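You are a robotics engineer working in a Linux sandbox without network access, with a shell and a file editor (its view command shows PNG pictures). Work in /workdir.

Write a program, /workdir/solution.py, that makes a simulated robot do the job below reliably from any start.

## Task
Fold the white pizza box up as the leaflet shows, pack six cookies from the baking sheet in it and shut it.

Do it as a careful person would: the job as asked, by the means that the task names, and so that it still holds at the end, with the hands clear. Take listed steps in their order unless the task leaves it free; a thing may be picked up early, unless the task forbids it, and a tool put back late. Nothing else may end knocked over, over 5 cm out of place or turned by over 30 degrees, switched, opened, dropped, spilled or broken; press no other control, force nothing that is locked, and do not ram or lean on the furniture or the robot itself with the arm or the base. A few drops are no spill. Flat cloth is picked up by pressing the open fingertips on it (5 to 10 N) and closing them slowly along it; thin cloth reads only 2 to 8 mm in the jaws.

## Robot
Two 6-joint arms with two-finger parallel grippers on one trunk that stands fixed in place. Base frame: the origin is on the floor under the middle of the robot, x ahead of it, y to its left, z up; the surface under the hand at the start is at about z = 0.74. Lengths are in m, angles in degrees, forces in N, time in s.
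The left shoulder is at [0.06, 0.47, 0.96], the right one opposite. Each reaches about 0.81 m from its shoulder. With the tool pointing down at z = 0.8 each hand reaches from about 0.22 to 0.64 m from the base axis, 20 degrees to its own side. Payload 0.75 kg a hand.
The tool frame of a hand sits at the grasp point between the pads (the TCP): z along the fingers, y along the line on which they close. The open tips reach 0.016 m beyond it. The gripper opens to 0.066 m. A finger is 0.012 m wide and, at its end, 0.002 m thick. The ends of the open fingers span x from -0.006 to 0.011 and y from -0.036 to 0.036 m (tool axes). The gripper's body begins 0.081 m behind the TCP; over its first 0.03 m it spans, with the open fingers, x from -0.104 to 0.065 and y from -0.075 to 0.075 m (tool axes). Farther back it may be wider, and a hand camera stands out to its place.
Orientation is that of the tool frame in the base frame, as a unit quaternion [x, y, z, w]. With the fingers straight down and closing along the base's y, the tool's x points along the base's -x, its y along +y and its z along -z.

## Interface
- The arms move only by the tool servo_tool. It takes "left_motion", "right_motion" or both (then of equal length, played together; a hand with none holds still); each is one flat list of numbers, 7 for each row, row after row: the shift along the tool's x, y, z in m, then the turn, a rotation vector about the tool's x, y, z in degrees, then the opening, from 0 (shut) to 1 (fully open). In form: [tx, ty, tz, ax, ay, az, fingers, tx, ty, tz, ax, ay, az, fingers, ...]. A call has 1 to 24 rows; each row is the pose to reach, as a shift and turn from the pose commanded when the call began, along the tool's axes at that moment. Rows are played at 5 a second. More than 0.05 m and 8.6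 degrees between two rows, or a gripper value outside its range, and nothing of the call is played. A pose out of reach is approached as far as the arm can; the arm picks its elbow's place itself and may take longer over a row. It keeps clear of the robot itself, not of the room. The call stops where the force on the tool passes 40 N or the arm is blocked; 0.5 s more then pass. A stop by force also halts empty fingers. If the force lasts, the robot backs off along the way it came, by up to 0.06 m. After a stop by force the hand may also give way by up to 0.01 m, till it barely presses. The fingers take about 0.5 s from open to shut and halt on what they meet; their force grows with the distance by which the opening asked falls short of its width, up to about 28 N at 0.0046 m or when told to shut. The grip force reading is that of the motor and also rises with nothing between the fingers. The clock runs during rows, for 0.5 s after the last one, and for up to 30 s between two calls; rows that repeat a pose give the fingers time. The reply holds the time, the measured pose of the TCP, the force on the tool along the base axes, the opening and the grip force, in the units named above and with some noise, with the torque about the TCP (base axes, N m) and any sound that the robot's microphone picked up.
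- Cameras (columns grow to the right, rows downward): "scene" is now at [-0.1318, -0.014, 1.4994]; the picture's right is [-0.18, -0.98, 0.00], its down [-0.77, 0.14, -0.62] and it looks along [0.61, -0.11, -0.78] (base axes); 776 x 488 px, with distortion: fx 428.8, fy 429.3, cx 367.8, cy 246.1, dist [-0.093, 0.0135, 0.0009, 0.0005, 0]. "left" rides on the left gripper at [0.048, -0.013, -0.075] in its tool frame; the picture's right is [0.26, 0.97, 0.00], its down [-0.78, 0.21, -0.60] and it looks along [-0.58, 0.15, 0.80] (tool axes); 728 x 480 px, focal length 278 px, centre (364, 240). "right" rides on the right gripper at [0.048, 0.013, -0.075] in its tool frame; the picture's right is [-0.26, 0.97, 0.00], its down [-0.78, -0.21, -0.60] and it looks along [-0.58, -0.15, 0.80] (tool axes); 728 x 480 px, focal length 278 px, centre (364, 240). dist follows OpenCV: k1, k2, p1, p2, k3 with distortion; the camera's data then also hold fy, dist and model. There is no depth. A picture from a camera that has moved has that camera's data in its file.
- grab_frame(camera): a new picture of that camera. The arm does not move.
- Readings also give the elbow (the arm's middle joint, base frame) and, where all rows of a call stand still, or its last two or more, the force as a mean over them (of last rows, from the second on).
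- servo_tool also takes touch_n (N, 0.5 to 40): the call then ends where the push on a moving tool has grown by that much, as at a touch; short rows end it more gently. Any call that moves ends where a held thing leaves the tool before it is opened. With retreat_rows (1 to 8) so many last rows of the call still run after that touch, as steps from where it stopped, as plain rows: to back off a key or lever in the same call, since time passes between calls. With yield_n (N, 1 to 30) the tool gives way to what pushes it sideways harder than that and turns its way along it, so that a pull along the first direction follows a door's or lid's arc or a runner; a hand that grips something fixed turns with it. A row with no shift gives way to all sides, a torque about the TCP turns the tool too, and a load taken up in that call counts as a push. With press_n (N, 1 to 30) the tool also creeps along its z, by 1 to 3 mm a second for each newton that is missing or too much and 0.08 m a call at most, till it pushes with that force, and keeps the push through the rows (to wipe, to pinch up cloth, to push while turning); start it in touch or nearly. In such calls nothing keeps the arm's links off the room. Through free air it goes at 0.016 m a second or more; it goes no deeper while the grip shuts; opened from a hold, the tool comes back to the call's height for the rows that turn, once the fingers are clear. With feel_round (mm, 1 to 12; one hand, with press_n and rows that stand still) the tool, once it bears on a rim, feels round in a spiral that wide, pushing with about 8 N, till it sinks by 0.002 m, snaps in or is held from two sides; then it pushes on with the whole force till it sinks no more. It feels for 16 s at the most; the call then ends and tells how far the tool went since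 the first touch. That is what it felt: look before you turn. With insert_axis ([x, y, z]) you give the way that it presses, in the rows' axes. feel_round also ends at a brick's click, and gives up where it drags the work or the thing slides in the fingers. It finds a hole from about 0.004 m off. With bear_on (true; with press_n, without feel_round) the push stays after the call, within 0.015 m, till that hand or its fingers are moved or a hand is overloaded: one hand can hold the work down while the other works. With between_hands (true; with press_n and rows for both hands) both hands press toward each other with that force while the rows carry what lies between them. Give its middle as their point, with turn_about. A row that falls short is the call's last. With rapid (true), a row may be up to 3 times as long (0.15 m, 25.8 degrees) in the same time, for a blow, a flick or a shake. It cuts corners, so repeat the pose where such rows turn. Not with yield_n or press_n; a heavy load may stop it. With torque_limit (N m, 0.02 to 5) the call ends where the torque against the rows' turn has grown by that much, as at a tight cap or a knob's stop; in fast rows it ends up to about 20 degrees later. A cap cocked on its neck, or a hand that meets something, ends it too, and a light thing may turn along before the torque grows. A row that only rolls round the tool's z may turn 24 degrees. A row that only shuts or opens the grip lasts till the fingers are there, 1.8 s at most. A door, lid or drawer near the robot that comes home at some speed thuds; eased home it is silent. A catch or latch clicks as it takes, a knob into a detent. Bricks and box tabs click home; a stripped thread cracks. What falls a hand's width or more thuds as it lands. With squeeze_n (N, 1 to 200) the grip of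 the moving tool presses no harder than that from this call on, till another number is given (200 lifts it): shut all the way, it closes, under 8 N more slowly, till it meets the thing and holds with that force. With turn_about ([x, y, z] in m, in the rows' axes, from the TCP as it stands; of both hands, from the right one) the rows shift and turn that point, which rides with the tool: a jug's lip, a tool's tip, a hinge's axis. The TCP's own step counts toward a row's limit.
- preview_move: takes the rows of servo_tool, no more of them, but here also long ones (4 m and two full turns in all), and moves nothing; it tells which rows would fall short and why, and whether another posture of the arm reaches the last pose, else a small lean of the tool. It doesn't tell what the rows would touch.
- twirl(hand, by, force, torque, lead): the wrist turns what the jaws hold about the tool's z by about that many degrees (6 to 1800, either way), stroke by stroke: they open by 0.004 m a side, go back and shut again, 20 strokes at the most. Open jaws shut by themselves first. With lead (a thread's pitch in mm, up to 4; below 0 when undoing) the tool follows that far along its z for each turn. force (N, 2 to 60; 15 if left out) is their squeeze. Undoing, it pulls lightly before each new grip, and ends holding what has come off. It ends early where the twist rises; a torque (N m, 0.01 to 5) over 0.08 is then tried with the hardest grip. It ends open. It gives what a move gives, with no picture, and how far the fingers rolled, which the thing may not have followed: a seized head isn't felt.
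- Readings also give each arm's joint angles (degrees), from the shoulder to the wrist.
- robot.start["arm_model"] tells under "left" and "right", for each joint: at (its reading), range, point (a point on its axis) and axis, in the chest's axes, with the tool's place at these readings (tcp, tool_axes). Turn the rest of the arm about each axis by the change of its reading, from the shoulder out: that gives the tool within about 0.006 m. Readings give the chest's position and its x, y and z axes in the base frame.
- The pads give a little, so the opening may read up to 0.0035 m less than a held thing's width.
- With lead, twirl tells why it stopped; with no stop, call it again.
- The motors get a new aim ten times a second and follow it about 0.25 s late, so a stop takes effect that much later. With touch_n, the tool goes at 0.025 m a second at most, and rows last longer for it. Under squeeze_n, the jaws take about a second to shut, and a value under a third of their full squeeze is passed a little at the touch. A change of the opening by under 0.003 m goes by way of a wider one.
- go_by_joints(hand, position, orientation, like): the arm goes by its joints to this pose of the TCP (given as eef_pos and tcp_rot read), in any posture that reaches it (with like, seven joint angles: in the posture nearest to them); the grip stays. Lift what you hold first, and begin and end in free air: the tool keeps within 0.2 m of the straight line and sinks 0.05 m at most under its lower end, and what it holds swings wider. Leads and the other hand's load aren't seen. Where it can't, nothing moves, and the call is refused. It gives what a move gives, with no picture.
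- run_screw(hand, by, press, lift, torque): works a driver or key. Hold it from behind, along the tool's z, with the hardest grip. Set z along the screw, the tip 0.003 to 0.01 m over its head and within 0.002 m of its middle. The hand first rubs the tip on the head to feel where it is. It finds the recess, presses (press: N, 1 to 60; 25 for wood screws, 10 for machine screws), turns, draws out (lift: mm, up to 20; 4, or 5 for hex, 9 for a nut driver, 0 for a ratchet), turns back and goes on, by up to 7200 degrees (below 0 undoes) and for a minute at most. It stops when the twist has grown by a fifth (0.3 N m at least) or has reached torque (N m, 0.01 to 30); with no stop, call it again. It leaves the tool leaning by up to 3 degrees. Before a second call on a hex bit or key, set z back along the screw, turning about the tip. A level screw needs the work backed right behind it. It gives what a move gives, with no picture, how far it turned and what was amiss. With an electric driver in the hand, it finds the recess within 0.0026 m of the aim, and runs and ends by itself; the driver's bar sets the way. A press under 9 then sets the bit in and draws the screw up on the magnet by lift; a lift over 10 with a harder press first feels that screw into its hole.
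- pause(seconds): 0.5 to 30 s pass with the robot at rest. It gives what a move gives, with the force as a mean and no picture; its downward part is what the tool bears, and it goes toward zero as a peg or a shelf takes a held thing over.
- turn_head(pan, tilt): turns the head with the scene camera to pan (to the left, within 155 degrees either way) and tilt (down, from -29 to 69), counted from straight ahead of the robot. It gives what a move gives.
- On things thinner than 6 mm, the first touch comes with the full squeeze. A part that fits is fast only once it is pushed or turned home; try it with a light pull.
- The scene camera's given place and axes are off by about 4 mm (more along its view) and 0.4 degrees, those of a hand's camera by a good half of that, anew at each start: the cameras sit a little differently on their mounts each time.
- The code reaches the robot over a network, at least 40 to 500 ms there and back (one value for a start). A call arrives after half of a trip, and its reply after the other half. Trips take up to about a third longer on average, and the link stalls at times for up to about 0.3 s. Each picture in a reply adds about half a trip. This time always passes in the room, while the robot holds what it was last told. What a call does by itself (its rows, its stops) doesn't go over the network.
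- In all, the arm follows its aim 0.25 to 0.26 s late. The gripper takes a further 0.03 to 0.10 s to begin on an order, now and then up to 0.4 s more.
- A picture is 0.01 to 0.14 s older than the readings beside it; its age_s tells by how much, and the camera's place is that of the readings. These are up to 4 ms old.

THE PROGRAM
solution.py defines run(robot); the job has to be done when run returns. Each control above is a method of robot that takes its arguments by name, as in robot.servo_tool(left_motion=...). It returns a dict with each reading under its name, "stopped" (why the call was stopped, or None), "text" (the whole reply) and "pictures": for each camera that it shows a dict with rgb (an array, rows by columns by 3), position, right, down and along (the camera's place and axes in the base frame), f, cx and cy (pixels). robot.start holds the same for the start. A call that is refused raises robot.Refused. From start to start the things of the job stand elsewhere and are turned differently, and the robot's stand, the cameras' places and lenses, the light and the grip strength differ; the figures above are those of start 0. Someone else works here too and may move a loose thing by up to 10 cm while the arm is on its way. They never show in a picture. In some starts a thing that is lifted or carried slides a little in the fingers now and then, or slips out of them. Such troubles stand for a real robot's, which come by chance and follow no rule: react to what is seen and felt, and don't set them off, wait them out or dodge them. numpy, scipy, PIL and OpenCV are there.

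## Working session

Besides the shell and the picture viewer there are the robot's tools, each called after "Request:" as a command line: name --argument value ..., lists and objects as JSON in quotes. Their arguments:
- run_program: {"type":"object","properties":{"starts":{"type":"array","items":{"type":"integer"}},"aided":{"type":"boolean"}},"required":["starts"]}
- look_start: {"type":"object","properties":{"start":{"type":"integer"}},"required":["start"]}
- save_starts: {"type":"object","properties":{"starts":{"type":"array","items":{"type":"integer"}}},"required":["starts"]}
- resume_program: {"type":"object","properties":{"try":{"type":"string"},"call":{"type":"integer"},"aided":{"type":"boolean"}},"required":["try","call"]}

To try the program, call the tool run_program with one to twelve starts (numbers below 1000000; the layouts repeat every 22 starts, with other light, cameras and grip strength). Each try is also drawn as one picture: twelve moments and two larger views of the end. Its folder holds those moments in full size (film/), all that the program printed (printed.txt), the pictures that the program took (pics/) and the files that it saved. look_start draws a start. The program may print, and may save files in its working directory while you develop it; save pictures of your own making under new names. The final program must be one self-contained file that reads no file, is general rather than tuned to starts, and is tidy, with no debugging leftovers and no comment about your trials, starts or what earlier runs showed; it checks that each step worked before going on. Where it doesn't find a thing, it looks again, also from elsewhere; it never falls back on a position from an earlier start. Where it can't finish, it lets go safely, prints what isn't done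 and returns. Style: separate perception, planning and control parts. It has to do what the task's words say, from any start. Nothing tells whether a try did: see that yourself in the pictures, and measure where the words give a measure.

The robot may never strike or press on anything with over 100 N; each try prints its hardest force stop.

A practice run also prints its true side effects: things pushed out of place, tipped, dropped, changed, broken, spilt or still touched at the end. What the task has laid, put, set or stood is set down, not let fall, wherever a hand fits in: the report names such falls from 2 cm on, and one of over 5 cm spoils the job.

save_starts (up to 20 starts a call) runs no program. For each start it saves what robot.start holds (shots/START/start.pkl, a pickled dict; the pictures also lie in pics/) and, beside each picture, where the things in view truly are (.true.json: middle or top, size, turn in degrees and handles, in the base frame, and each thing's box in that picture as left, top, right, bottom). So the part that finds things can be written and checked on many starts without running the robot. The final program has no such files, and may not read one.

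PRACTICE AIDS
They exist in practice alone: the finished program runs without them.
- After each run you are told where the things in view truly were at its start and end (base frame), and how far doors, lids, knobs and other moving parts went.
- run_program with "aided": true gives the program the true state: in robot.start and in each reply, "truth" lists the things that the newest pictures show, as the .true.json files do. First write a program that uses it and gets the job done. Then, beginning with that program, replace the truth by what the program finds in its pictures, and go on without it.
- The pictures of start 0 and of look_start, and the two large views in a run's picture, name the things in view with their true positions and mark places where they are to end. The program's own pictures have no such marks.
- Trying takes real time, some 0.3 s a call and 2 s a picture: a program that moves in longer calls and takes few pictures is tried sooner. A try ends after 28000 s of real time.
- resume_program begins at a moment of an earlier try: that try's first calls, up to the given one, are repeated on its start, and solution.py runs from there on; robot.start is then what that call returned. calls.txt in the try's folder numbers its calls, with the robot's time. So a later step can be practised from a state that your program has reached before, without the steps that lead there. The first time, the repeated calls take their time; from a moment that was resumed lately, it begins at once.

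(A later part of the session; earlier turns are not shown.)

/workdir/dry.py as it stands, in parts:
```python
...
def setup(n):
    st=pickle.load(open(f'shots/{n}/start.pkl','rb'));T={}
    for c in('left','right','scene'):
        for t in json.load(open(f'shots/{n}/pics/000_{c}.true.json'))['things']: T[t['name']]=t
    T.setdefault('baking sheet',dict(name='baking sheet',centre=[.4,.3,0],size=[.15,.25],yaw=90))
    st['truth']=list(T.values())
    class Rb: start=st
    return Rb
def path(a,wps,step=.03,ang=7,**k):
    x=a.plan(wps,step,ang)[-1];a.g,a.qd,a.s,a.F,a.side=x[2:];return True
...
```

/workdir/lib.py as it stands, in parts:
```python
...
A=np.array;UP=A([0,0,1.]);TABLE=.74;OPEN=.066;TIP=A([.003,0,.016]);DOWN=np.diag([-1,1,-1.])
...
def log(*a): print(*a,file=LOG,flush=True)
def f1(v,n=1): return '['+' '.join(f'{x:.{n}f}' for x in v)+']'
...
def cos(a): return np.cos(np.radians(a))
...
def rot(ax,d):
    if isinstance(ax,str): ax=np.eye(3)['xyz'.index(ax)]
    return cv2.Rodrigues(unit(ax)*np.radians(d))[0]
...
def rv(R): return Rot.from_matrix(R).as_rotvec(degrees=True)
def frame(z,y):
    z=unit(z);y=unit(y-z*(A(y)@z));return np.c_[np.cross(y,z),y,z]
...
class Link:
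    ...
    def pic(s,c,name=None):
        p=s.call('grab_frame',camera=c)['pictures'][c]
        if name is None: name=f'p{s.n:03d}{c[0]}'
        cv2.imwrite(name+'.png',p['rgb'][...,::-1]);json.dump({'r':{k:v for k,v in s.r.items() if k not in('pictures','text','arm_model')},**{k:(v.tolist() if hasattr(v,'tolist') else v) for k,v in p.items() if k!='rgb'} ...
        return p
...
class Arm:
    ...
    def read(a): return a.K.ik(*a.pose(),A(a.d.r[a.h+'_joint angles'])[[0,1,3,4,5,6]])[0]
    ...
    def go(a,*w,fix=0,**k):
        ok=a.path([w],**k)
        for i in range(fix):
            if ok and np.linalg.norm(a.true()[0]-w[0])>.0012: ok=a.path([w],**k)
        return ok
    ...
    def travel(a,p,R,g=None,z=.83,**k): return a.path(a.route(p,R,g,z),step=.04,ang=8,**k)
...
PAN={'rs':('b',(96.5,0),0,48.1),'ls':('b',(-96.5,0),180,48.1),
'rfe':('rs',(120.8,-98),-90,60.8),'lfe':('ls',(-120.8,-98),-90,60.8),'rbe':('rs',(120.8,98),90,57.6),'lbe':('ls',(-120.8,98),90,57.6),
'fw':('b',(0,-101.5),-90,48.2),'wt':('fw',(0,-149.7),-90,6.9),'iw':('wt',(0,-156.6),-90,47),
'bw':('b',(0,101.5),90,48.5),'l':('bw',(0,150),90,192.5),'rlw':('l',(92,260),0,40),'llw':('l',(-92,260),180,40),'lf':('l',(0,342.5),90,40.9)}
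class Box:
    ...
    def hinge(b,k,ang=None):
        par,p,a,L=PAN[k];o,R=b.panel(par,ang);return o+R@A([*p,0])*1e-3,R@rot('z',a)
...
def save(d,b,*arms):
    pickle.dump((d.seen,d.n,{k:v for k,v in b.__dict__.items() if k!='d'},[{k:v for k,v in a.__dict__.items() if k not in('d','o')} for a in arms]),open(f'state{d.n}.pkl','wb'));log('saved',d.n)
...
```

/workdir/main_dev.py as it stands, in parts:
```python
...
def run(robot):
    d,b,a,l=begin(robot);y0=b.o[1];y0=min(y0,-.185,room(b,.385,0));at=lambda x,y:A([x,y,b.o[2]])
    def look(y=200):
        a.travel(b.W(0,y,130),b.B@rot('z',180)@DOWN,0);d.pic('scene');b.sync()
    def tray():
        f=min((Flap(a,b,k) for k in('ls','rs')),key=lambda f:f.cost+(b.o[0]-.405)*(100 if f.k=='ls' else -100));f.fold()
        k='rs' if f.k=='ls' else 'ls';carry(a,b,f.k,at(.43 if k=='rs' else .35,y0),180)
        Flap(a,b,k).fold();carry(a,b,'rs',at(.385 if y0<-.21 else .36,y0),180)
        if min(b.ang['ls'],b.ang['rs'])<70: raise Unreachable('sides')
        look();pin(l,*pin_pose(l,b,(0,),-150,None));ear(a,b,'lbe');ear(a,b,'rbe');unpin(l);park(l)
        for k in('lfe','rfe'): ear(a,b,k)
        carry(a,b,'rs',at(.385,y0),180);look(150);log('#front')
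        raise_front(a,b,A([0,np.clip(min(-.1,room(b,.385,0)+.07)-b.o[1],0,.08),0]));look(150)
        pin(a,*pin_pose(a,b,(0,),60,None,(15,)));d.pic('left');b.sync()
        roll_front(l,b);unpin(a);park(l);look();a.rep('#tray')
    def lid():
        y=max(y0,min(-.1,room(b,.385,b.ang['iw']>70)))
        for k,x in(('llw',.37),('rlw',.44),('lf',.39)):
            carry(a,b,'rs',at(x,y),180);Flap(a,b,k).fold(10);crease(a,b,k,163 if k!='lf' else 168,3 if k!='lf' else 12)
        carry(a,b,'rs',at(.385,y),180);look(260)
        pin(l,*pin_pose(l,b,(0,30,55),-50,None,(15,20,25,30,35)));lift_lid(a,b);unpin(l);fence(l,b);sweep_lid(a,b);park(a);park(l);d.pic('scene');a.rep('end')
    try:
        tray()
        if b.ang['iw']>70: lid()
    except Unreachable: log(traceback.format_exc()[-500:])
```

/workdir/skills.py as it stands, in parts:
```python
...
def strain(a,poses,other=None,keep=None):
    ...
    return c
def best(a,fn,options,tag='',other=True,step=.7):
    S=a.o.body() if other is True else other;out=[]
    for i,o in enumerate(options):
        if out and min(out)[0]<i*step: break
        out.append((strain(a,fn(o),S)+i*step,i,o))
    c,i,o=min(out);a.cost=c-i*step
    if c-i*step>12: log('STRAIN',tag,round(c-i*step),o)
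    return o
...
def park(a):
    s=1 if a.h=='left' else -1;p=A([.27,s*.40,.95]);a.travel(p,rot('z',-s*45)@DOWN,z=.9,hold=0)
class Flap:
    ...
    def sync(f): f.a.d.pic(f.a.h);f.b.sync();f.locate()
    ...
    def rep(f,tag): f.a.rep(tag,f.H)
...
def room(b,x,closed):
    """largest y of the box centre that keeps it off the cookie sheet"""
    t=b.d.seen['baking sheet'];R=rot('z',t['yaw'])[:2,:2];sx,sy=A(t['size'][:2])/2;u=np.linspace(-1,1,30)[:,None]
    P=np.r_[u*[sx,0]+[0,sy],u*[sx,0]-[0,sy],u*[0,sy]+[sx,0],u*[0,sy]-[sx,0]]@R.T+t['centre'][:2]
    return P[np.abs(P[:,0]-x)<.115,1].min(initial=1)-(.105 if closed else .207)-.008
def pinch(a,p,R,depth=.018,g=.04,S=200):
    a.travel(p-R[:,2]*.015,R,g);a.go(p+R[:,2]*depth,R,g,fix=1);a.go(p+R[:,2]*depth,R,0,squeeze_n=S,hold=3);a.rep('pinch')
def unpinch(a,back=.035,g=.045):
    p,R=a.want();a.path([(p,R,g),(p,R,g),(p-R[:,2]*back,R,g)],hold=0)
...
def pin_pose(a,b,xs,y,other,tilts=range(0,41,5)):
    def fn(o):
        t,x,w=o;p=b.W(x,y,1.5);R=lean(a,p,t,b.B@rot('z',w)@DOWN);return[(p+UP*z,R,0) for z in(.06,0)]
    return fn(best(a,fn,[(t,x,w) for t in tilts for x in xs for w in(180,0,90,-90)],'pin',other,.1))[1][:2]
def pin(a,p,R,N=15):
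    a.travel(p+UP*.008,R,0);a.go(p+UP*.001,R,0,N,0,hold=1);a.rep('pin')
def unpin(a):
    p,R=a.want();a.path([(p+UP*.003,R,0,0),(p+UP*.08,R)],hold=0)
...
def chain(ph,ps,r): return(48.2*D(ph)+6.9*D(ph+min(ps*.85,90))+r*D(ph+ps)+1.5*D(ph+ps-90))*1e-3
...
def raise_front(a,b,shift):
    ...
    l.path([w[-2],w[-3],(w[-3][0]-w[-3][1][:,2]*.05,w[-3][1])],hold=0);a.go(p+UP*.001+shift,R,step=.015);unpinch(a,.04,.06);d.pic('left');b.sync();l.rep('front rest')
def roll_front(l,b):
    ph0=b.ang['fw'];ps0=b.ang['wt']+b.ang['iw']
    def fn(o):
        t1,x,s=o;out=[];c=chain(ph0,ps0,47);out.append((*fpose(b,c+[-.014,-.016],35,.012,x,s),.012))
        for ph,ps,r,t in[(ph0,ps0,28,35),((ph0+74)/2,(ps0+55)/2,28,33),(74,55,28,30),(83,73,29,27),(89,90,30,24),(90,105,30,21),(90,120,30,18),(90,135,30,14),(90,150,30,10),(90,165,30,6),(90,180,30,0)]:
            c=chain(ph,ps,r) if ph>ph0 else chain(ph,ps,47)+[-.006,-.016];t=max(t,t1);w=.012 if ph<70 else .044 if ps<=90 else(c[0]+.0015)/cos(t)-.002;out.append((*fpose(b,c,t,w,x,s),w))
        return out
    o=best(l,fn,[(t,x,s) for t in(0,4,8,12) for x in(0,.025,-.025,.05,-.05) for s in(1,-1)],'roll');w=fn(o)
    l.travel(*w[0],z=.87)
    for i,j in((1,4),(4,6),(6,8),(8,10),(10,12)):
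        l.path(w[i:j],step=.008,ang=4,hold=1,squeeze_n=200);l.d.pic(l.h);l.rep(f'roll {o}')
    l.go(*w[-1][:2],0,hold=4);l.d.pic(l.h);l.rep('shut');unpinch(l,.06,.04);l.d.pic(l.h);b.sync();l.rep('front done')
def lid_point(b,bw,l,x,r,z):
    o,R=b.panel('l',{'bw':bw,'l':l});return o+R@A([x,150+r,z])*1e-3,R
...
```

```bash
cd /workdir; cat vis.py; cat dry.py; cat mon.py; cat lg; ls runs | tail -20; ./lg 049_start13 | tail -20 | cut -c1-200; ls runs/049_start6 | tail -60
```

```text
import numpy as np, cv2, json
from scipy.spatial.transform import Rotation as Rot
from scipy.ndimage import map_coordinates
A=np.array
HALF=A([(0,-203.6),(36,-203.6),(38,-206.6),(68,-206.6),(70,-203.6),(90.8,-203.6),(93.3,-156.6),(99,-156.6),(99,-158.8),(132.6,-158.8),(142.6,-140),(142.6,-98),(144.6,-98),(144.6,100),(142.6,100),(142.6,137),(132.6,155.6),(100,155.6),(93.5,157.5),(103,161.6),(113.5,171),(123.5,184.5),(132,202),(132,323),(92.7,337),(92.5,342.5),(88,345.5),(75.8,383.4),(0,383.4)])*1e-3
def outline(half=None):
    H=HALF if half is None else half
    return np.r_[H[1:-1],H[-2:0:-1]*[-1,1]]
SLOTS=[A([(34.5,-96.7),(34.5,-92.5),(71,-92.5),(71,-96.7)])*1e-3,A([(-71,-96.7),(-71,-92.5),(-34.5,-92.5),(-34.5,-96.7)])*1e-3]
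def samples(step=0.006):
    P=[];T=[];I=[];k=0
    for poly in [outline()]+SLOTS:
        for a,b in zip(poly,np.roll(poly,-1,0)):
            L=np.linalg.norm(b-a);k+=1
            if L<0.008: continue
            n=max(1,int(L/step))
            for t in (np.arange(n)+.5)/n: P.append([*(a+(b-a)*t),0.003]);T.append([*((b-a)/L),0]);I.append(k-1)
    return A(P),A(T),A(I)
class Cam:
    def __init__(s,c):
        s.c=c;s.R=Rot.from_matrix(A([c['right'],c['down'],c['along']]).T).as_matrix();s.p=A(c['position'],float);s.rgb=c['rgb']
    @staticmethod
    def load(f):
        c=json.load(open(f+'.json'));c['rgb']=cv2.imread(f+'.png')[...,::-1].copy();return Cam(c)
    def px(s,q):
        c=s.c;z=np.maximum(q[...,2],1e-3);x,y=q[...,0]/z,q[...,1]/z
        if 'dist' in c:
            k1,k2,p1,p2,k3=c['dist'];r2=np.minimum(x*x+y*y,3);k=1+k1*r2+k2*r2*r2+k3*r2**3
            x,y=x*k+2*p1*x*y+p2*(r2+2*x*x),y*k+p1*(r2+2*y*y)+2*p2*x*y
        return np.stack([c['f']*x+c['cx']-.5,c.get('fy',c['f'])*y+c['cy']-.5],-1)
def fit_flat(cam,o,B,ranges=(40,30,20,12,8,5,3,3),dbg=None):
    """returns camera (p,R) in box frame"""
    P,T,I=samples();N=np.c_[T[:,1],-T[:,0],T[:,2]]
    R=B.T@cam.R;p=B.T@(cam.p-o)
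    blue=cv2.GaussianBlur(cam.rgb[...,2].astype(np.float32),(0,0),0.7);lum=cam.rgb.max(2).astype(np.float32)
    dark=cv2.morphologyEx((lum<55).astype(np.uint8),cv2.MORPH_OPEN,np.ones((7,7)));dark=cv2.dilate(dark,np.ones((7,7))).astype(np.float32)
    H,W=blue.shape;p0=p.copy()
    for rg in ranges:
        f=lambda X,p=p,R=R:cam.px((X-p)@R)
        u=f(P);t=f(P+T*1e-3)-u;t/=np.linalg.norm(t,axis=1)[:,None]+1e-9;n=np.c_[t[:,1],-t[:,0]];n*=np.sign(((f(P+N*1e-3)-u)*n).sum(1))[:,None]
        s=np.arange(-rg-1,rg+1.01,0.5);L=u[:,None]+s[None,:,None]*n[:,None]
        pr=map_coordinates(blue,[L[...,1],L[...,0]],order=1,mode='nearest');dk=map_coordinates(dark,[L[...,1],L[...,0]],order=0,cval=1)
        g=(pr[:,:-4]-pr[:,4:])*(dk[:,2:-2]<.5);sc=g*np.exp(-.5*(s[2:-2]/rg)**2);k=np.clip(sc.argmax(1),1,g.shape[1]-2);i=np.arange(len(k))
        a,b,c=g[i,k-1],g[i,k],g[i,k+1];d=s[2:-2][k]+0.5*np.clip(.5*(a-c)/np.minimum(a-2*b+c,-1e-6),-.5,.5)
        ok=(b>15)&(dk[:,len(s)//2]<.5)&(((P-p)@R)[:,2]>0.03)&(a>0)&(c>0)
        tgt=u+d[:,None]*n
        for it in range(4):
            def res(x): return ((cam.px((P[ok]-p-x[:3])@(Rot.from_rotvec(x[3:]).as_matrix()@R))-tgt[ok])*n[ok]).sum(1)
            r=res(np.zeros(6));J=A([(res(e*1e-5)-r)/1e-5 for e in np.eye(6)]).T
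            sg=max(0.5,rg/6);w=1/(1+(r/sg)**2)/sg**2;Pw=np.diag([1/.004**2]*3+[0]*3)
            x=-np.linalg.solve(J.T@(J*w[:,None])+Pw+1e-6*np.eye(6),J.T@(w*r)+Pw@np.r_[p-p0,0,0,0])
            p=p+x[:3];R=Rot.from_rotvec(x[3:]).as_matrix()@R
    if dbg is not None: dbg.update(I=I[ok],r=r,P=P[ok],scale=np.linalg.norm(((cam.px((P+N*1e-3-p)@R)-cam.px((P-p)@R))*n).sum(1)[:,None],axis=1)[ok])
    return p,R,int((np.abs(r)<1).sum()),float(np.median(np.abs(r)))
def ortho(cam,p,R,s=2000,yr=(-0.22,0.40),xr=(-0.155,0.155)):
    Y,X=np.meshgrid(np.arange(yr[0],yr[1],1/s),np.arange(xr[0],xr[1],1/s))
    uv=cam.px((np.stack([X,Y,0*X+.003],-1)-p)@R).astype(np.float32)
    im=cv2.remap(cam.rgb[...,::-1].copy(),uv[...,0],uv[...,1],cv2.INTER_CUBIC)
    for poly in [outline()]+SLOTS: cv2.polylines(im,[np.round((poly[:,::-1]-[yr[0],xr[0]])*s*8).astype(np.int32)],True,(0,0,255),1,cv2.LINE_AA,3)
    return im
import sys;sys.path.insert(0,'/workdir')
import lib,skills
from skills import *
lib.LOG=sys.stdout
def setup(n):
    st=pickle.load(open(f'shots/{n}/start.pkl','rb'));T={}
    for c in('left','right','scene'):
        for t in json.load(open(f'shots/{n}/pics/000_{c}.true.json'))['things']: T[t['name']]=t
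    T.setdefault('baking sheet',dict(name='baking sheet',centre=[.4,.3,0],size=[.15,.25],yaw=90))
    st['truth']=list(T.values())
    class Rb: start=st
    return Rb
def path(a,wps,step=.03,ang=7,**k):
    x=a.plan(wps,step,ang)[-1];a.g,a.qd,a.s,a.F,a.side=x[2:];return True
sync=Box.sync
def once(b):
    if not hasattr(b,'o'): sync(b)
    return b
Arm.path=path;Arm.true=Arm.want;Arm.rep=lambda *a:0;Link.pic=lambda *a:0;Link.call=lambda *a,**k:0;Box.sync=once
rd=Arm.read;Arm.read=lambda a:a.qd if hasattr(a,'qd') else rd(a);Arm.force=lambda a:A([0,0,20.]);Arm.calib=lambda *a:0;Arm.refit=lambda *a:0;Flap.share=lambda f:.7
def after(o,name,fx):
    f=getattr(o,name)
    def g(*a,**k): r=f(*a,**k);fx(*a);return r
    setattr(o,name,g)
after(Flap,'stroke',lambda f,top:f.b.ang.update({f.k:5 if f.ph<3 else 22 if f.ph<10 else .6*(top-20)}))
after(skills,'wring',lambda a,b,k,*_:b.ang.update({k:82}))
after(skills,'crease',lambda a,b,k,*_:b.ang.update({k:95}))
after(skills,'ear',lambda a,b,k,*_:b.ang.update({k:87}))
after(skills,'carry',lambda a,b,k,o,yaw:b.__dict__.update(o=o,B=rot('z',yaw)))
after(skills,'raise_front',lambda a,b,s:(b.ang.update(fw=44),b.__dict__.update(o=b.o+s)))
after(skills,'roll_front',lambda a,b:b.ang.update(fw=90,wt=90,iw=90))
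after(skills,'lift_lid',lambda a,b:b.ang.update(bw=25,l=8))
if __name__=='__main__':
    import main_dev
    for n in sys.argv[1:]: print('==',n);main_dev.run(setup(n))
import sys,cv2,numpy as np,glob
run=sorted(glob.glob('/workdir/runs/*'+(sys.argv[1] if sys.argv[1]!='-' else '')+'*'))[-1]
cols=int(sys.argv[2]);sc=float(sys.argv[3]);ims=[]
for n in sys.argv[4:]:
    for f in sorted(glob.glob(f'{run}/{n}.png')):
        im=cv2.resize(cv2.imread(f),(int(728*sc),int(480*sc)),interpolation=cv2.INTER_AREA)
        cv2.putText(im,f.split('/')[-1][:-4],(4,16),0,0.55,(0,255,255),2);ims.append(im)
ims+=[ims[0]*0]*(-len(ims)%cols)
cv2.imwrite('/workdir/v/a.png',np.vstack([np.hstack(ims[i:i+cols]) for i in range(0,len(ims),cols)]))
#!/bin/bash
for f in $(ls -d /workdir/runs/$1*); do echo "== $f"; grep -v 'calib\|^touch\|pinch r\|^  \|Traceback\|^$' $f/log.txt | sed -E 's/ e \[[^]]*\] \[[^]]*\]//; s/^STOP stopped in (row [0-9]+) \((left|right) hand\): (.{30}).*/STOP \1 \2 \3/; s/ d[0-9]+ z[-0-9.]+ t[-0-9.]+//; s/ 74[12]\]/]/' | cut -c1-190 | sed -n "${2:-1},${3:-999}p"; tail -n 2 $f/printed.txt | cut -c1-200; done
042_start17
042_start4
043_start4
044_start4
044_start6
045_start0
045_start13
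045_start15
045_start6
046_start4
046_start9
047_start0
047_start13
047_start6
048_start0
048_start13
048_start6
049_start0
049_start13
049_start6
== /workdir/runs/049_start13
STRAIN ls 21 (0.06, -1)
SHORT right hand out of reach, approached as far as the arm can: row 1 (row 1: the arm would meet the robot's body; short by 0.005 m and 1.0 degrees)
SHORT right hand out of reach, approached as far as the arm can: row 1 (row 1: the arm would meet the robot's body; short by 0.016 m and 1.0 degrees)
SHORT right hand out of reach, approached as far as the arm can: row 1 (row 1: the arm would meet the robot's body; short by 0.005 m and 1.0 degrees)
SHORT right hand out of reach, approached as far as the arm can: row 1 (row 1: the arm would meet the robot's body; short by 0.018 m and 1.0 degrees)
SHORT right hand out of reach, approached as far as the arm can: row 1 (row 1: the arm would meet the robot's body; short by 0.007 m and 1.0 degrees)
SHORT right hand out of reach, approached as far as the arm can: row 1 (row 1: the arm would meet the robot's body; short by 0.017 m and 1.0 degrees)
SHORT right hand out of reach, approached as far as the arm can: row 1 (row 1: the arm would meet the robot's body; short by 0.006 m and 1.0 degrees)
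SHORT right hand out of reach, approached as far as the arm can: row 1 (row 1: the arm would meet the robot's body; short by 0.018 m and 1.0 degrees)
lib.Unreachable: not folded
p134r.png
p138r.json
p138r.png
p145r.json
p145r.png
p147s.json
p147s.png
p156r.json
p156r.png
p160r.json
p160r.png
p167r.json
p167r.png
p171r.json
p171r.png
p179r.json
p179r.png
p183r.json
p183r.png
p189r.json
p189r.png
p193r.json
p193r.png
p200r.json
p200r.png
p202s.json
p202s.png
p208l.json
p208l.png
p211l.json
p211l.png
p214l.json
p214l.png
p216l.json
p216l.png
p220l.json
p220l.png
p222s.json
p222s.png
p225l.json
p225l.png
p228l.json
p228l.png
p230l.json
p230l.png
p232l.json
p232l.png
p234l.json
p234l.png
p236l.json
p236l.png
p238l.json
p238l.png
p240l.json
p240l.png
p244s.json
p244s.png
pics
printed.txt
solution.py
```

View /workdir/v/leaf.png

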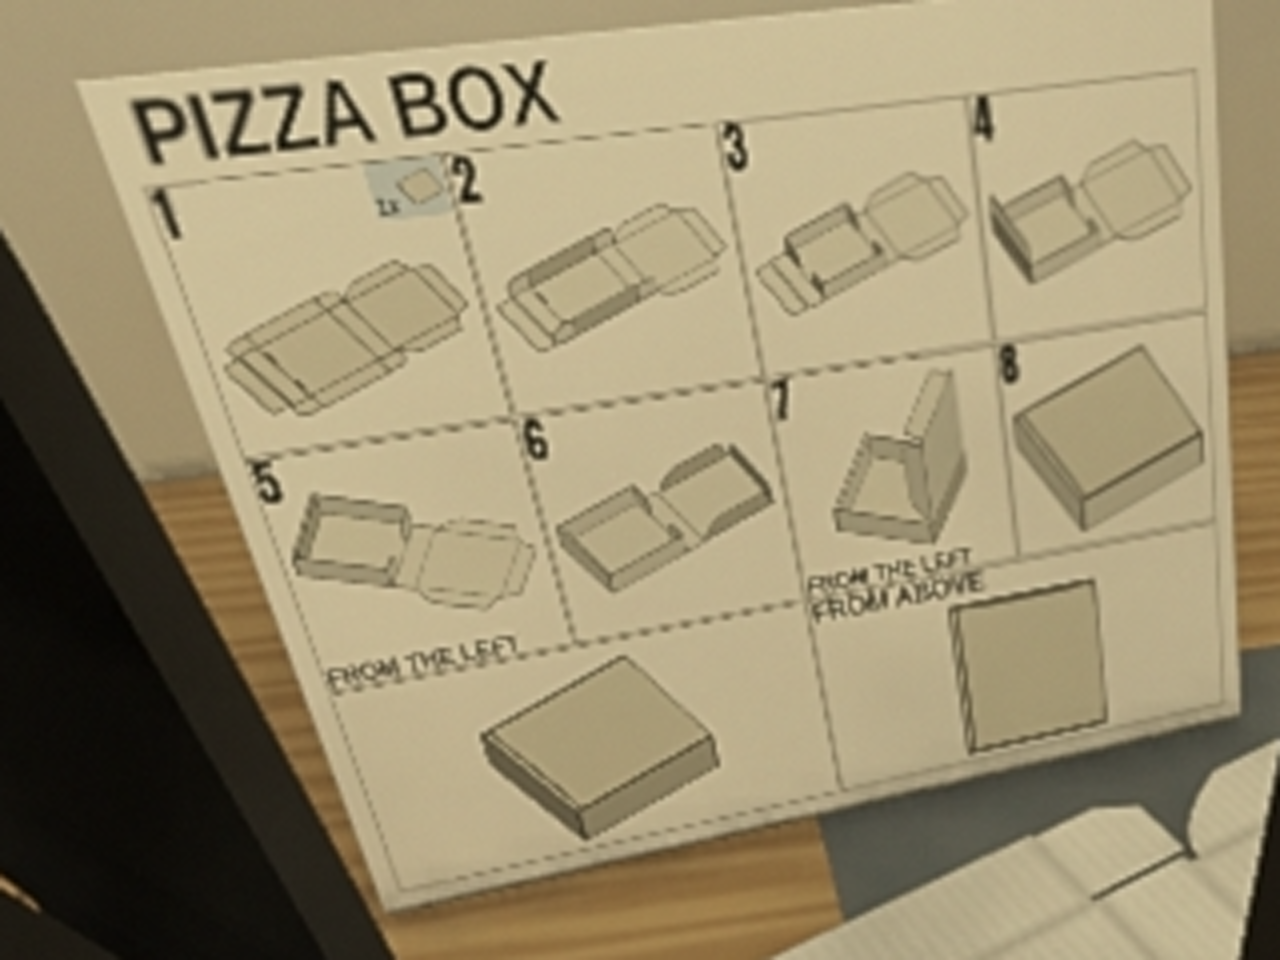

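```bash
cd /workdir; ./lg 049_start6 | tail -22 | cut -c1-200; ./lg 049_start0 | tail -22 | cut -c1-200; python3 mon.py 049_start6 3 0.7 p202s p216l p220l p225l p228l p230l p232l p234l p236l p238l p240l p244s
```

```text
171 ear rest r F [-1 -1 -4] w 24.6 0 box[387 -224] -180 rbe=93 rs=80
179 ear lfe -1 r F [-4 -2 3] w 2.3 14 box[388 -224] -179 lfe=164 ls=86 lbe=84 rs=80
183 ear rest r F [1 1 -4] w 25.1 0 box[390 -226] -180 lfe=82 ls=81 rs=80 lbe=84
189 ear rfe -1 r F [4 2 -2] w 1.8 18 box[385 -227] 176 rfe=161 rs=84 rbe=92 lfe=82 ls=81
193 ear rest r F [1 2 -2] w 25.2 0 box[382 -229] 176 rfe=79 rs=80 lfe=82 ls=81 rbe=92
200 carried r F [1 1 -3] w 60.1 0 box[383 -226] 179 rs=80 rfe=79 rbe=92 lfe=82 ls=81
#front
208 lifted r F [1 -0 -4] w 1.7 33 box[386 -227 763] 179 t9 rbe=92 rs=77 rfe=79 lbe=84 ls=81
211 slipped (96, 44, 0.04, 1) l F [-3 4 2] w 65.9 0 box[386 -226 763] 178 t10 rbe=92 rs=77 rfe=79 lfe=82
214 half l F [-3 6 -1] w 65.9 0 box[388 -230 744] 178 t1 rbe=92 rs=86 iw=7 wt=8 rfe=81 fw=35 lfe=82
216 raised l F [-4 9 1] w 65.9 0 box[387 -229 744] 179 t1 rbe=92 rs=87 iw=6 wt=7 rfe=89 fw=87 lfe=89
220 front rest l F [4 -4 -3] w 65.8 0 box[387 -156] 178 rbe=92 rs=80 rfe=89 fw=42 lfe=89
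224 pin r F [-6 -6 28] w 0.0 22 box[387 -156] 178 rbe=92 lbe=84 rs=80 ls=80 rfe=89
228 roll (4, 0.05, 1) l F [-4 6 2] w 43.9 0 box[388 -156] 178 iw=4 wt=6 rfe=97 fw=92 rbe=92 lbe=84 rs=80
230 roll (4, 0.05, 1) l F [-3 7 6] w 43.9 0 box[388 -156] 178 wt=43 iw=12 fw=103 rfe=149 rbe=92 lbe=84 rs=72
232 roll (4, 0.05, 1) l F [-4 14 19] w 34.6 0 box[388 -156] 178 wt=55 iw=11 fw=103 rfe=146 rbe=92 lbe=84 rs=72
234 roll (4, 0.05, 1) l F [-4 13 31] w 24.6 4 box[388 -156] 178 wt=59 iw=10 rfe=149 fw=103 rbe=92 lbe=84 rs=72
236 roll (4, 0.05, 1) l F [-4 8 38] w 11.1 7 box[388 -156] 178 wt=70 iw=2 rfe=150 fw=100 rbe=92 lbe=84 rs=73
STOP row 1 left the force on the tool passed i
238 shut l F [-1 3 5] w 11.3 0 box[388 -156] 178 wt=65 iw=6 rfe=137 fw=98 rbe=92 lbe=84 rs=74
240 front done l F [0 -2 -2] w 40.2 0 box[388 -156] 178 rbe=92 lbe=84 wt=35 rfe=95 rs=74 ls=74
244 #tray r F [1 -1 -4] w 0.0 22 box[389 -156] 178 lbe=84 rbe=92 ls=74
180 ear rest r F [0 -0 -3] w 24.9 0 box[380 -227] 179 rbe=90 rs=80
189 ear lfe -1 r F [-5 -3 4] w 2.1 12 box[382 -227] -179 lfe=164 ls=86 lbe=84 rs=80
193 ear rest r F [1 1 -4] w 25.3 0 box[382 -228] -179 lfe=82 ls=80 rs=80 lbe=84
199 ear rfe -1 r F [3 4 -1] w 2.3 12 box[377 -226] 178 rfe=162 rs=85 rbe=90 lfe=82 ls=80
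203 ear rest r F [0 -0 -4] w 25.2 0 box[375 -230] 178 rfe=81 rs=80 lfe=82 ls=80 rbe=90
210 carried r F [0 0 -3] w 59.9 0 box[380 -221] 180 rs=80 rfe=81 rbe=90 lfe=82 ls=80
#front
218 lifted r F [0 -1 -4] w 2.0 28 box[379 -222 762] 180 t9 rbe=90 rs=77 rfe=81 lbe=84 ls=80
221 slipped (96, 44, 0.04, 1) l F [-2 4 2] w 65.6 0 box[380 -221 763] 179 t10 rbe=90 rs=77 rfe=81 lfe=82
224 half l F [-2 7 1] w 65.8 1 box[385 -221 748] 178 t3 rbe=90 rs=86 iw=7 wt=8 rfe=81 fw=35 bw=2 lfe=82
226 raised l F [-3 7 0] w 65.8 1 box[384 -221 748] 179 t3 rbe=90 rs=86 iw=5 wt=6 rfe=90 fw=90 bw=2 lfe=90
230 front rest l F [4 -5 -3] w 65.8 0 box[383 -142] 179 rbe=90 rs=80 rfe=90 fw=43 lfe=90
234 pin r F [-2 -2 23] w 0.0 22 box[382 -142] 179 rbe=90 lbe=84 rs=80 ls=79 rfe=90
238 roll (0, 0.025, 1) l F [-5 7 2] w 43.3 0 box[382 -142] 179 iw=3 wt=5 fw=91 rfe=96 rbe=90 lbe=84 lfe=96
240 roll (0, 0.025, 1) l F [-4 10 5] w 43.1 0 box[382 -142] 179 wt=49 iw=10 fw=104 rfe=151 rbe=90 lbe=84 lfe=151
242 roll (0, 0.025, 1) l F [-2 7 7] w 35.3 1 box[382 -142] 179 wt=79 fw=107 iw=9 rfe=164 rbe=90 lbe=84 rs=67
STOP row 5 left the held thing left the tool; 
244 roll (0, 0.025, 1) l F [4 -6 3] w 24.4 4 box[382 -142] 179 wt=117 fw=105 iw=6 rfe=171 rbe=90 lbe=84 rs=66
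246 roll (0, 0.025, 1) l F [-3 7 2] w 11.6 28 box[386 -146] 178 wt=147 fw=88 rfe=166 rbe=90 lbe=84 rs=66
248 shut l F [-3 7 11] w 11.4 28 box[386 -146] 178 wt=150 fw=88 iw=-4 rfe=166 rbe=90 lbe=84 rs=66
250 front done l F [-1 0 -1] w 40.4 0 box[385 -146] 179 iw=2 wt=84 fw=59 rfe=101 rbe=90 lbe=84 rs=66
254 #tray r F [-0 1 -3] w 0.0 22 box[385 -146] 179 lbe=84 rbe=90 ls=66
```

View /workdir/v/a.png

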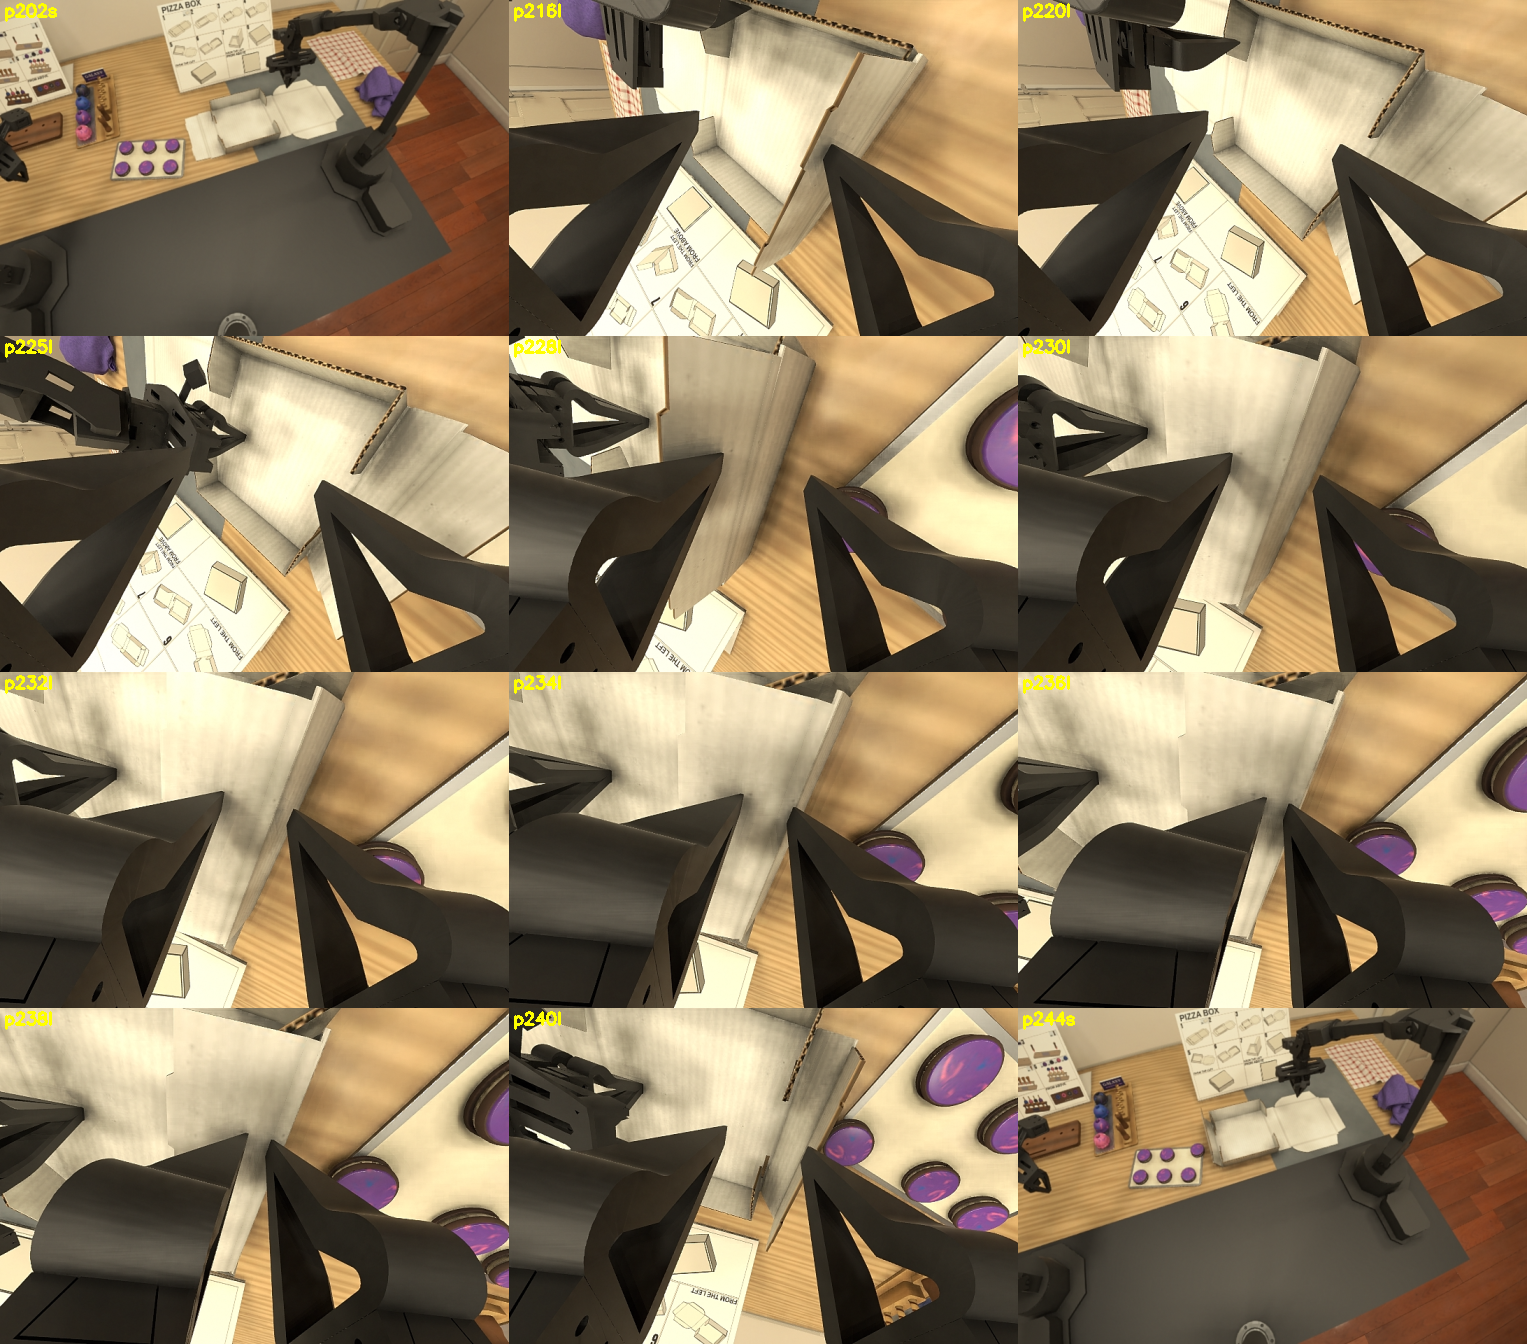

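```bash
cd /workdir; cat > t11.py <<'E'
from dry import *
for n in range(22):
    d=Link(setup(n));b=Box(d);t=d.seen['baking sheet']
    ck=[A(v['centre']) for k,v in d.seen.items() if 'cookie' in k]
    print(n,f1(b.o[:2]*1e3,0),f"{rv(b.B)[2]%360:.0f}",'sheet',f1(A(t['centre'][:2])*1e3,0),f"{t['yaw']:.0f}",'room closed',f1([room(b,x,1)*1e3 for x in(.35,.385,.42)],0),len(ck),[ (k,f1(A(v['centre'][:2])*1e3,0)) for k,v in d.seen.items() if k not in PAN and k!='b' and 'cookie' not in k and 'sheet' not in k and abs(v['centre'][0]-.4)<.25 and abs(v['centre'][1]-b.o[1]+.1)<.55])
print({k:v for k,v in d.seen.items() if k in('fw','b','iw')})
E
python3 t11.py | cut -c1-330
```

```text
Traceback (most recent call last):
  File "/workdir/t11.py", line 5, in <module>
    print(n,f1(b.o[:2]*1e3,0),f"{rv(b.B)[2]%360:.0f}",'sheet',f1(A(t['centre'][:2])*1e3,0),f"{t['yaw']:.0f}",'room closed',f1([room(b,x,1)*1e3 for x in(.35,.385,.42)],0),len(ck),[ (k,f1(A(v['centre'][:2])*1e3,0)) for k,v in d.seen.items() if k not in PAN and k!='b' and 'cookie' not in k and 'sheet' not in k and abs(v['centre'][0]-.4)<.25 and abs(v['centre'][1]-b.o[1]+.1)<.55])
                                                                                                                                                                                                                                                                                                                             ~^^^^^^^^^^
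KeyError: 'centre'
```

```bash
cd /workdir; cat > t11.py <<'E'
from dry import *
for n in range(22):
    d=Link(setup(n));b=Box(d);t=d.seen['baking sheet']
    print(n,f1(b.o[:2]*1e3,0),f"{rv(b.B)[2]%360:.0f}",'sheet',f1(A(t['centre'][:2])*1e3,0),f"{t['yaw']:.0f}",'room',f1([room(b,x,1)*1e3 for x in(.35,.385,.42)],0),' '.join(k[:9]+f1(A(v['centre'][:2])*1e3,0) for k,v in d.seen.items() if k not in PAN and k!='b' and 'cookie' not in k and 'sheet' not in k and 'centre' in v and abs(v['centre'][0]-.4)<.3 and -1<v['centre'][1]<b.o[1]+.3))
print({k:v for k,v in d.seen.items() if k in('fw','b','iw')})
E
python3 t11.py | cut -c1-600
```

```text
0 [443 -223] 199 sheet [413 120] -81 room [-87 -87 -85] 
1 [322 -74] 158 sheet [400 300] 90 room [112 112 112] 
2 [307 -201] 152 sheet [429 170] 96 room [-31 -31 -31] 
3 [334 -65] 143 sheet [400 300] 90 room [112 112 112] 
4 [381 -119] 179 sheet [389 253] -90 room [65 65 65] 
5 [311 -299] 203 sheet [369 89] 77 room [-121 -125 -125] 
6 [374 -221] 175 sheet [358 131] -17 room [-123 -123 -123] 
7 [468 -193] 178 sheet [445 185] -90 room [-3 -3 -3] 
8 [379 -275] 168 sheet [401 39] -84 room [-162 -162 -159] 
9 [368 -261] 191 sheet [395 50] 104 room [-166 -166 -162] box leafl[656 -245]
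10 [413 -247] 149 sheet [446 110] -90 room [-78 -78 -78] 
11 [446 -249] 192 sheet [430 89] -173 room [-157 -157 -157] 
12 [399 -96] 182 sheet [400 300] 90 room [112 112 112] 
13 [356 -199] 212 sheet [396 160] -90 room [-28 -28 -28] 
14 [366 -183] 149 sheet [400 300] 90 room [112 112 112] 
15 [351 -240] 202 sheet [357 128] 11 room [-122 -122 -122] 
16 [461 -64] 183 sheet [500 298] 81 room [116 110 105] 
17 [361 -142] 168 sheet [402 186] 104 room [-30 -30 -28] 
18 [310 -148] 178 sheet [400 300] 90 room [112 112 112] box leafl[644 -147]
19 [448 -240] 185 sheet [525 125] 113 room [-106 -106 -106] 
20 [404 -28] 185 sheet [400 300] 90 room [112 112 112] 
21 [382 -201] 147 sheet [345 172] -161 room [-84 -84 -84] 
{'b': {'name': 'white pizza box', 'centre': [0.382, -0.201, 0.741], 'size': [0.193, 0.203, 0.003], 'yaw': 147.0, 'tilt': 0, 'foot_top_z': [0.74, 0.743], 'box': [345, 176, 456, 267]}, 'fw': {'name': 'white pizza box front wall', 'centre': [0.45, -0.095, 0.741], 'moves': 'turns', 'axis': [0.84, -0.54, 0.0], 'pivot': [0.437, -0.116, 0.741], 'now': -0.0, 'shut_open': [90.0, 0.0], 'box': [324, 171, 376, 238]}}
```

```bash
cd /workdir; python3 - <<'E'
import re
s=open('skills.py').read()
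i=s.index('def roll_front');j=s.index('def lid_point')
s=s[:i]+'''ROLL=[(90,0,38,35),(90,22,38,33),(90,45,38,30),(90,68,37,27),(90,90,35,24),(90,105,33,21),(90,120,31,18),(90,135,30,14),(90,150,30,10),(90,165,30,6),(90,180,30,0)]
def roll_way(b,o):
    t1,x,s,side=o;ph0=b.ang['fw'];ps0=b.ang['wt']+b.ang['iw'];h,H=b.hinge('fw');out=[]
    def pose(c,t,w,k=1):
        R=H@rot('y',t)@rot('x',side*k)@frame([0,0,-1],[s,0,0]);return h+H@A([-c[0],x,c[1]])+R[:,1]*s*(w/2+.001),R,w
    c=chain(ph0,ps0,47);out=[pose(c+[-.014,-.004],40,.012),pose(c+[-.012,-.018],40,.012),pose(chain(ph0+4,ps0,38),40,.012),pose(chain((ph0+90)/2,ps0,38),38,.012)]
    for ph,ps,r,t in ROLL:
        c=chain(ph,max(ps,ps0),r);t=max(t,t1);out.append(pose(c,t,.012 if ps<30 else .046 if ps<=90 else(c[0]+.0015)/cos(t)-.002+.004*(ps<140)))
    return out
def side_hold(b,o):
    k,y,s,back=o;h,H=b.hinge(k);return h+H@A([0,y*np.sign(H[:,1]@b.B[:,1]),.022]),H@rot('y',-3)@rot('x',back*np.sign(H[:,1]@b.B[:,1]))@frame([0,0,-1],[s,0,0])
def roll_plan(l,b):
    a=l.o;out=[];ways=[(t,x,s,side) for side in(0,-15,-30,-42) for t in(0,4,8) for x in(.02,0,.045,-.025) for s in(1,-1)]
    ways.sort(key=lambda o:o[0]*2+abs(o[3])*.3+abs(o[1]-.02)*60);cache={}
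    for hold in[(k,y,s,back) for k in('rs','ls') for y,back in((.05,12),(.06,25)) for s in(1,-1)]:
        S=[];c=strain(a,[(*side_hold(b,hold),0)],None,S)
        if c>15: continue
        o=best(l,lambda o:roll_way(b,o),ways,'',S[0],.15,True);out.append((c+l.cost+ways.index(o)*.15+2*(hold[0]=='ls'),hold,o))
    return min(out)
def roll_front(l,b):
    a=l.o;c,hold,o=roll_plan(l,b);log('roll',round(c),hold,o);p,R=side_hold(b,hold);pinch(a,p-R[:,2]*.025,R,.025,.055);a.go(p-UP*.001,R,0,10,0,hold=2)
    a.d.pic('scene');b.sync();a.rep('held');w=roll_way(b,o);l.travel(*w[0],z=.87)
    for i,j in((1,5),(5,7),(7,9),(9,11),(11,13),(13,15)):
        l.path(w[i:j],step=.008,ang=4,hold=1,squeeze_n=200);l.d.pic(l.h);l.rep('roll')
    l.go(*w[-1][:2],0,hold=4);l.d.pic(l.h);l.rep('shut');unpinch(l,.06,.04);l.d.pic(l.h);a.go(p,R,0,0);unpinch(a,.04,.06);b.sync();l.rep('front done')
'''+s[j:]
s=s.replace("def best(a,fn,options,tag='',other=True,step=.7):","def best(a,fn,options,tag='',other=True,step=.7,quiet=False):").replace("if c-i*step>12: log","if c-i*step>12 and not quiet: log")
open('skills.py','w').write(s)
E
cat > t11.py <<'E'
from dry import *
import time
d=Link(setup(6));b=Box(d);a=Arm(d,'right');l=Arm(d,'left');a.o=l;l.o=a
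b.ang.update(rs=80,ls=80,fw=42)
for yaw in(180,195):
 for x in(.36,.385):
  for y in(-.1,-.14,-.18,-.2):
    b.o=A([x,y,.7415]);b.B=rot('z',yaw);t=time.time();c,h,o=roll_plan(l,b);print(yaw,x,y,round(c,1),h,o,round(time.time()-t,1),flush=True)
E
timeout 550 python3 t11.py
```

```text
180 0.36 -0.1 2.0 ('rs', 0.05, 1, 12) (0, 0, 1, 0) 2.3
180 0.36 -0.14 2.1 ('rs', 0.05, 1, 12) (0, 0, 1, 0) 2.3
180 0.36 -0.18 7.5 ('ls', 0.06, -1, 25) (4, 0.045, 1, 0) 8.7
180 0.36 -0.2 39.4 ('ls', 0.06, -1, 25) (8, 0.02, 1, -15) 15.9
180 0.385 -0.1 2.0 ('rs', 0.05, 1, 12) (0, 0, 1, 0) 1.9
180 0.385 -0.14 4.6 ('ls', 0.06, -1, 25) (0, 0.045, 1, 0) 3.4
180 0.385 -0.18 16.9 ('ls', 0.06, -1, 25) (8, 0.045, 1, 0) 18.4
180 0.385 -0.2 40.6 ('ls', 0.06, -1, 25) (8, 0.045, 1, -15) 19.9
195 0.36 -0.1 3.0 ('rs', 0.06, 1, 25) (0, -0.025, 1, 0) 5.1
195 0.36 -0.14 3.1 ('rs', 0.06, 1, 25) (0, -0.025, 1, 0) 6.5
195 0.36 -0.18 21.3 ('rs', 0.06, 1, 25) (8, 0, 1, 0) 17.4
195 0.36 -0.2 124.9 ('rs', 0.06, 1, 25) (0, -0.025, 1, 0) 19.1
195 0.385 -0.1 2.6 ('rs', 0.05, 1, 12) (0, 0, 1, 0) 4.2
195 0.385 -0.14 5.5 ('rs', 0.05, 1, 12) (4, 0, 1, 0) 7.5
195 0.385 -0.18 17.3 ('rs', 0.05, -1, 12) (8, -0.025, -1, -30) 20.8
195 0.385 -0.2 126.6 ('rs', 0.06, 1, 25) (0, -0.025, -1, -42) 18.1
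```

```bash
cd /workdir; python3 - <<'E'
s=open('main_dev.py').read()
s=s.replace("y0=min(y0,-.185,room(b,.385,0))","y0=min(y0,-.185,room(b,.385,0)-.02)")
s=s.replace("raise_front(a,b,A([0,np.clip(min(-.1,room(b,.385,0)+.07)-b.o[1],0,.08),0]));look(150)\n        pin(a,*pin_pose(a,b,(0,),60,None,(15,)));d.pic('left');b.sync()\n        roll_front(l,b);unpin(a);park(l);look();a.rep('#tray')",
"raise_front(a,b,A([-.01,np.clip(min(-.12,room(b,.385,1)-.015)-b.o[1],0,.12),0]));look(150)\n        roll_front(l,b);park(l);look();a.rep('#tray');save(d,b,a,l)")
s=s.replace("        if b.ang['iw']>70: lid()\n","")
open('main_dev.py','w').write(s)
s=open('dry.py').read()
s=s.replace("lib.LOG=sys.stdout","lib.LOG=sys.stdout;lib.save=skills.save=lambda *a:0")
open('dry.py','w').write(s)
E
cp main_dev.py solution.py; python3 dry.py 6 0 7 19| grep -v '^touch\|^calib\|^  '
```

```text
== 6
#front
roll 5 ('ls', 0.06, -1, 25) (0, 0.045, 1, 0)
== 0
#front
roll 2 ('rs', 0.05, 1, 12) (0, 0, 1, 0)
== 7
#front
roll 2 ('rs', 0.05, 1, 12) (0, 0, 1, 0)
== 19
#front
roll 2 ('rs', 0.05, 1, 12) (0, 0, 1, 0)
```

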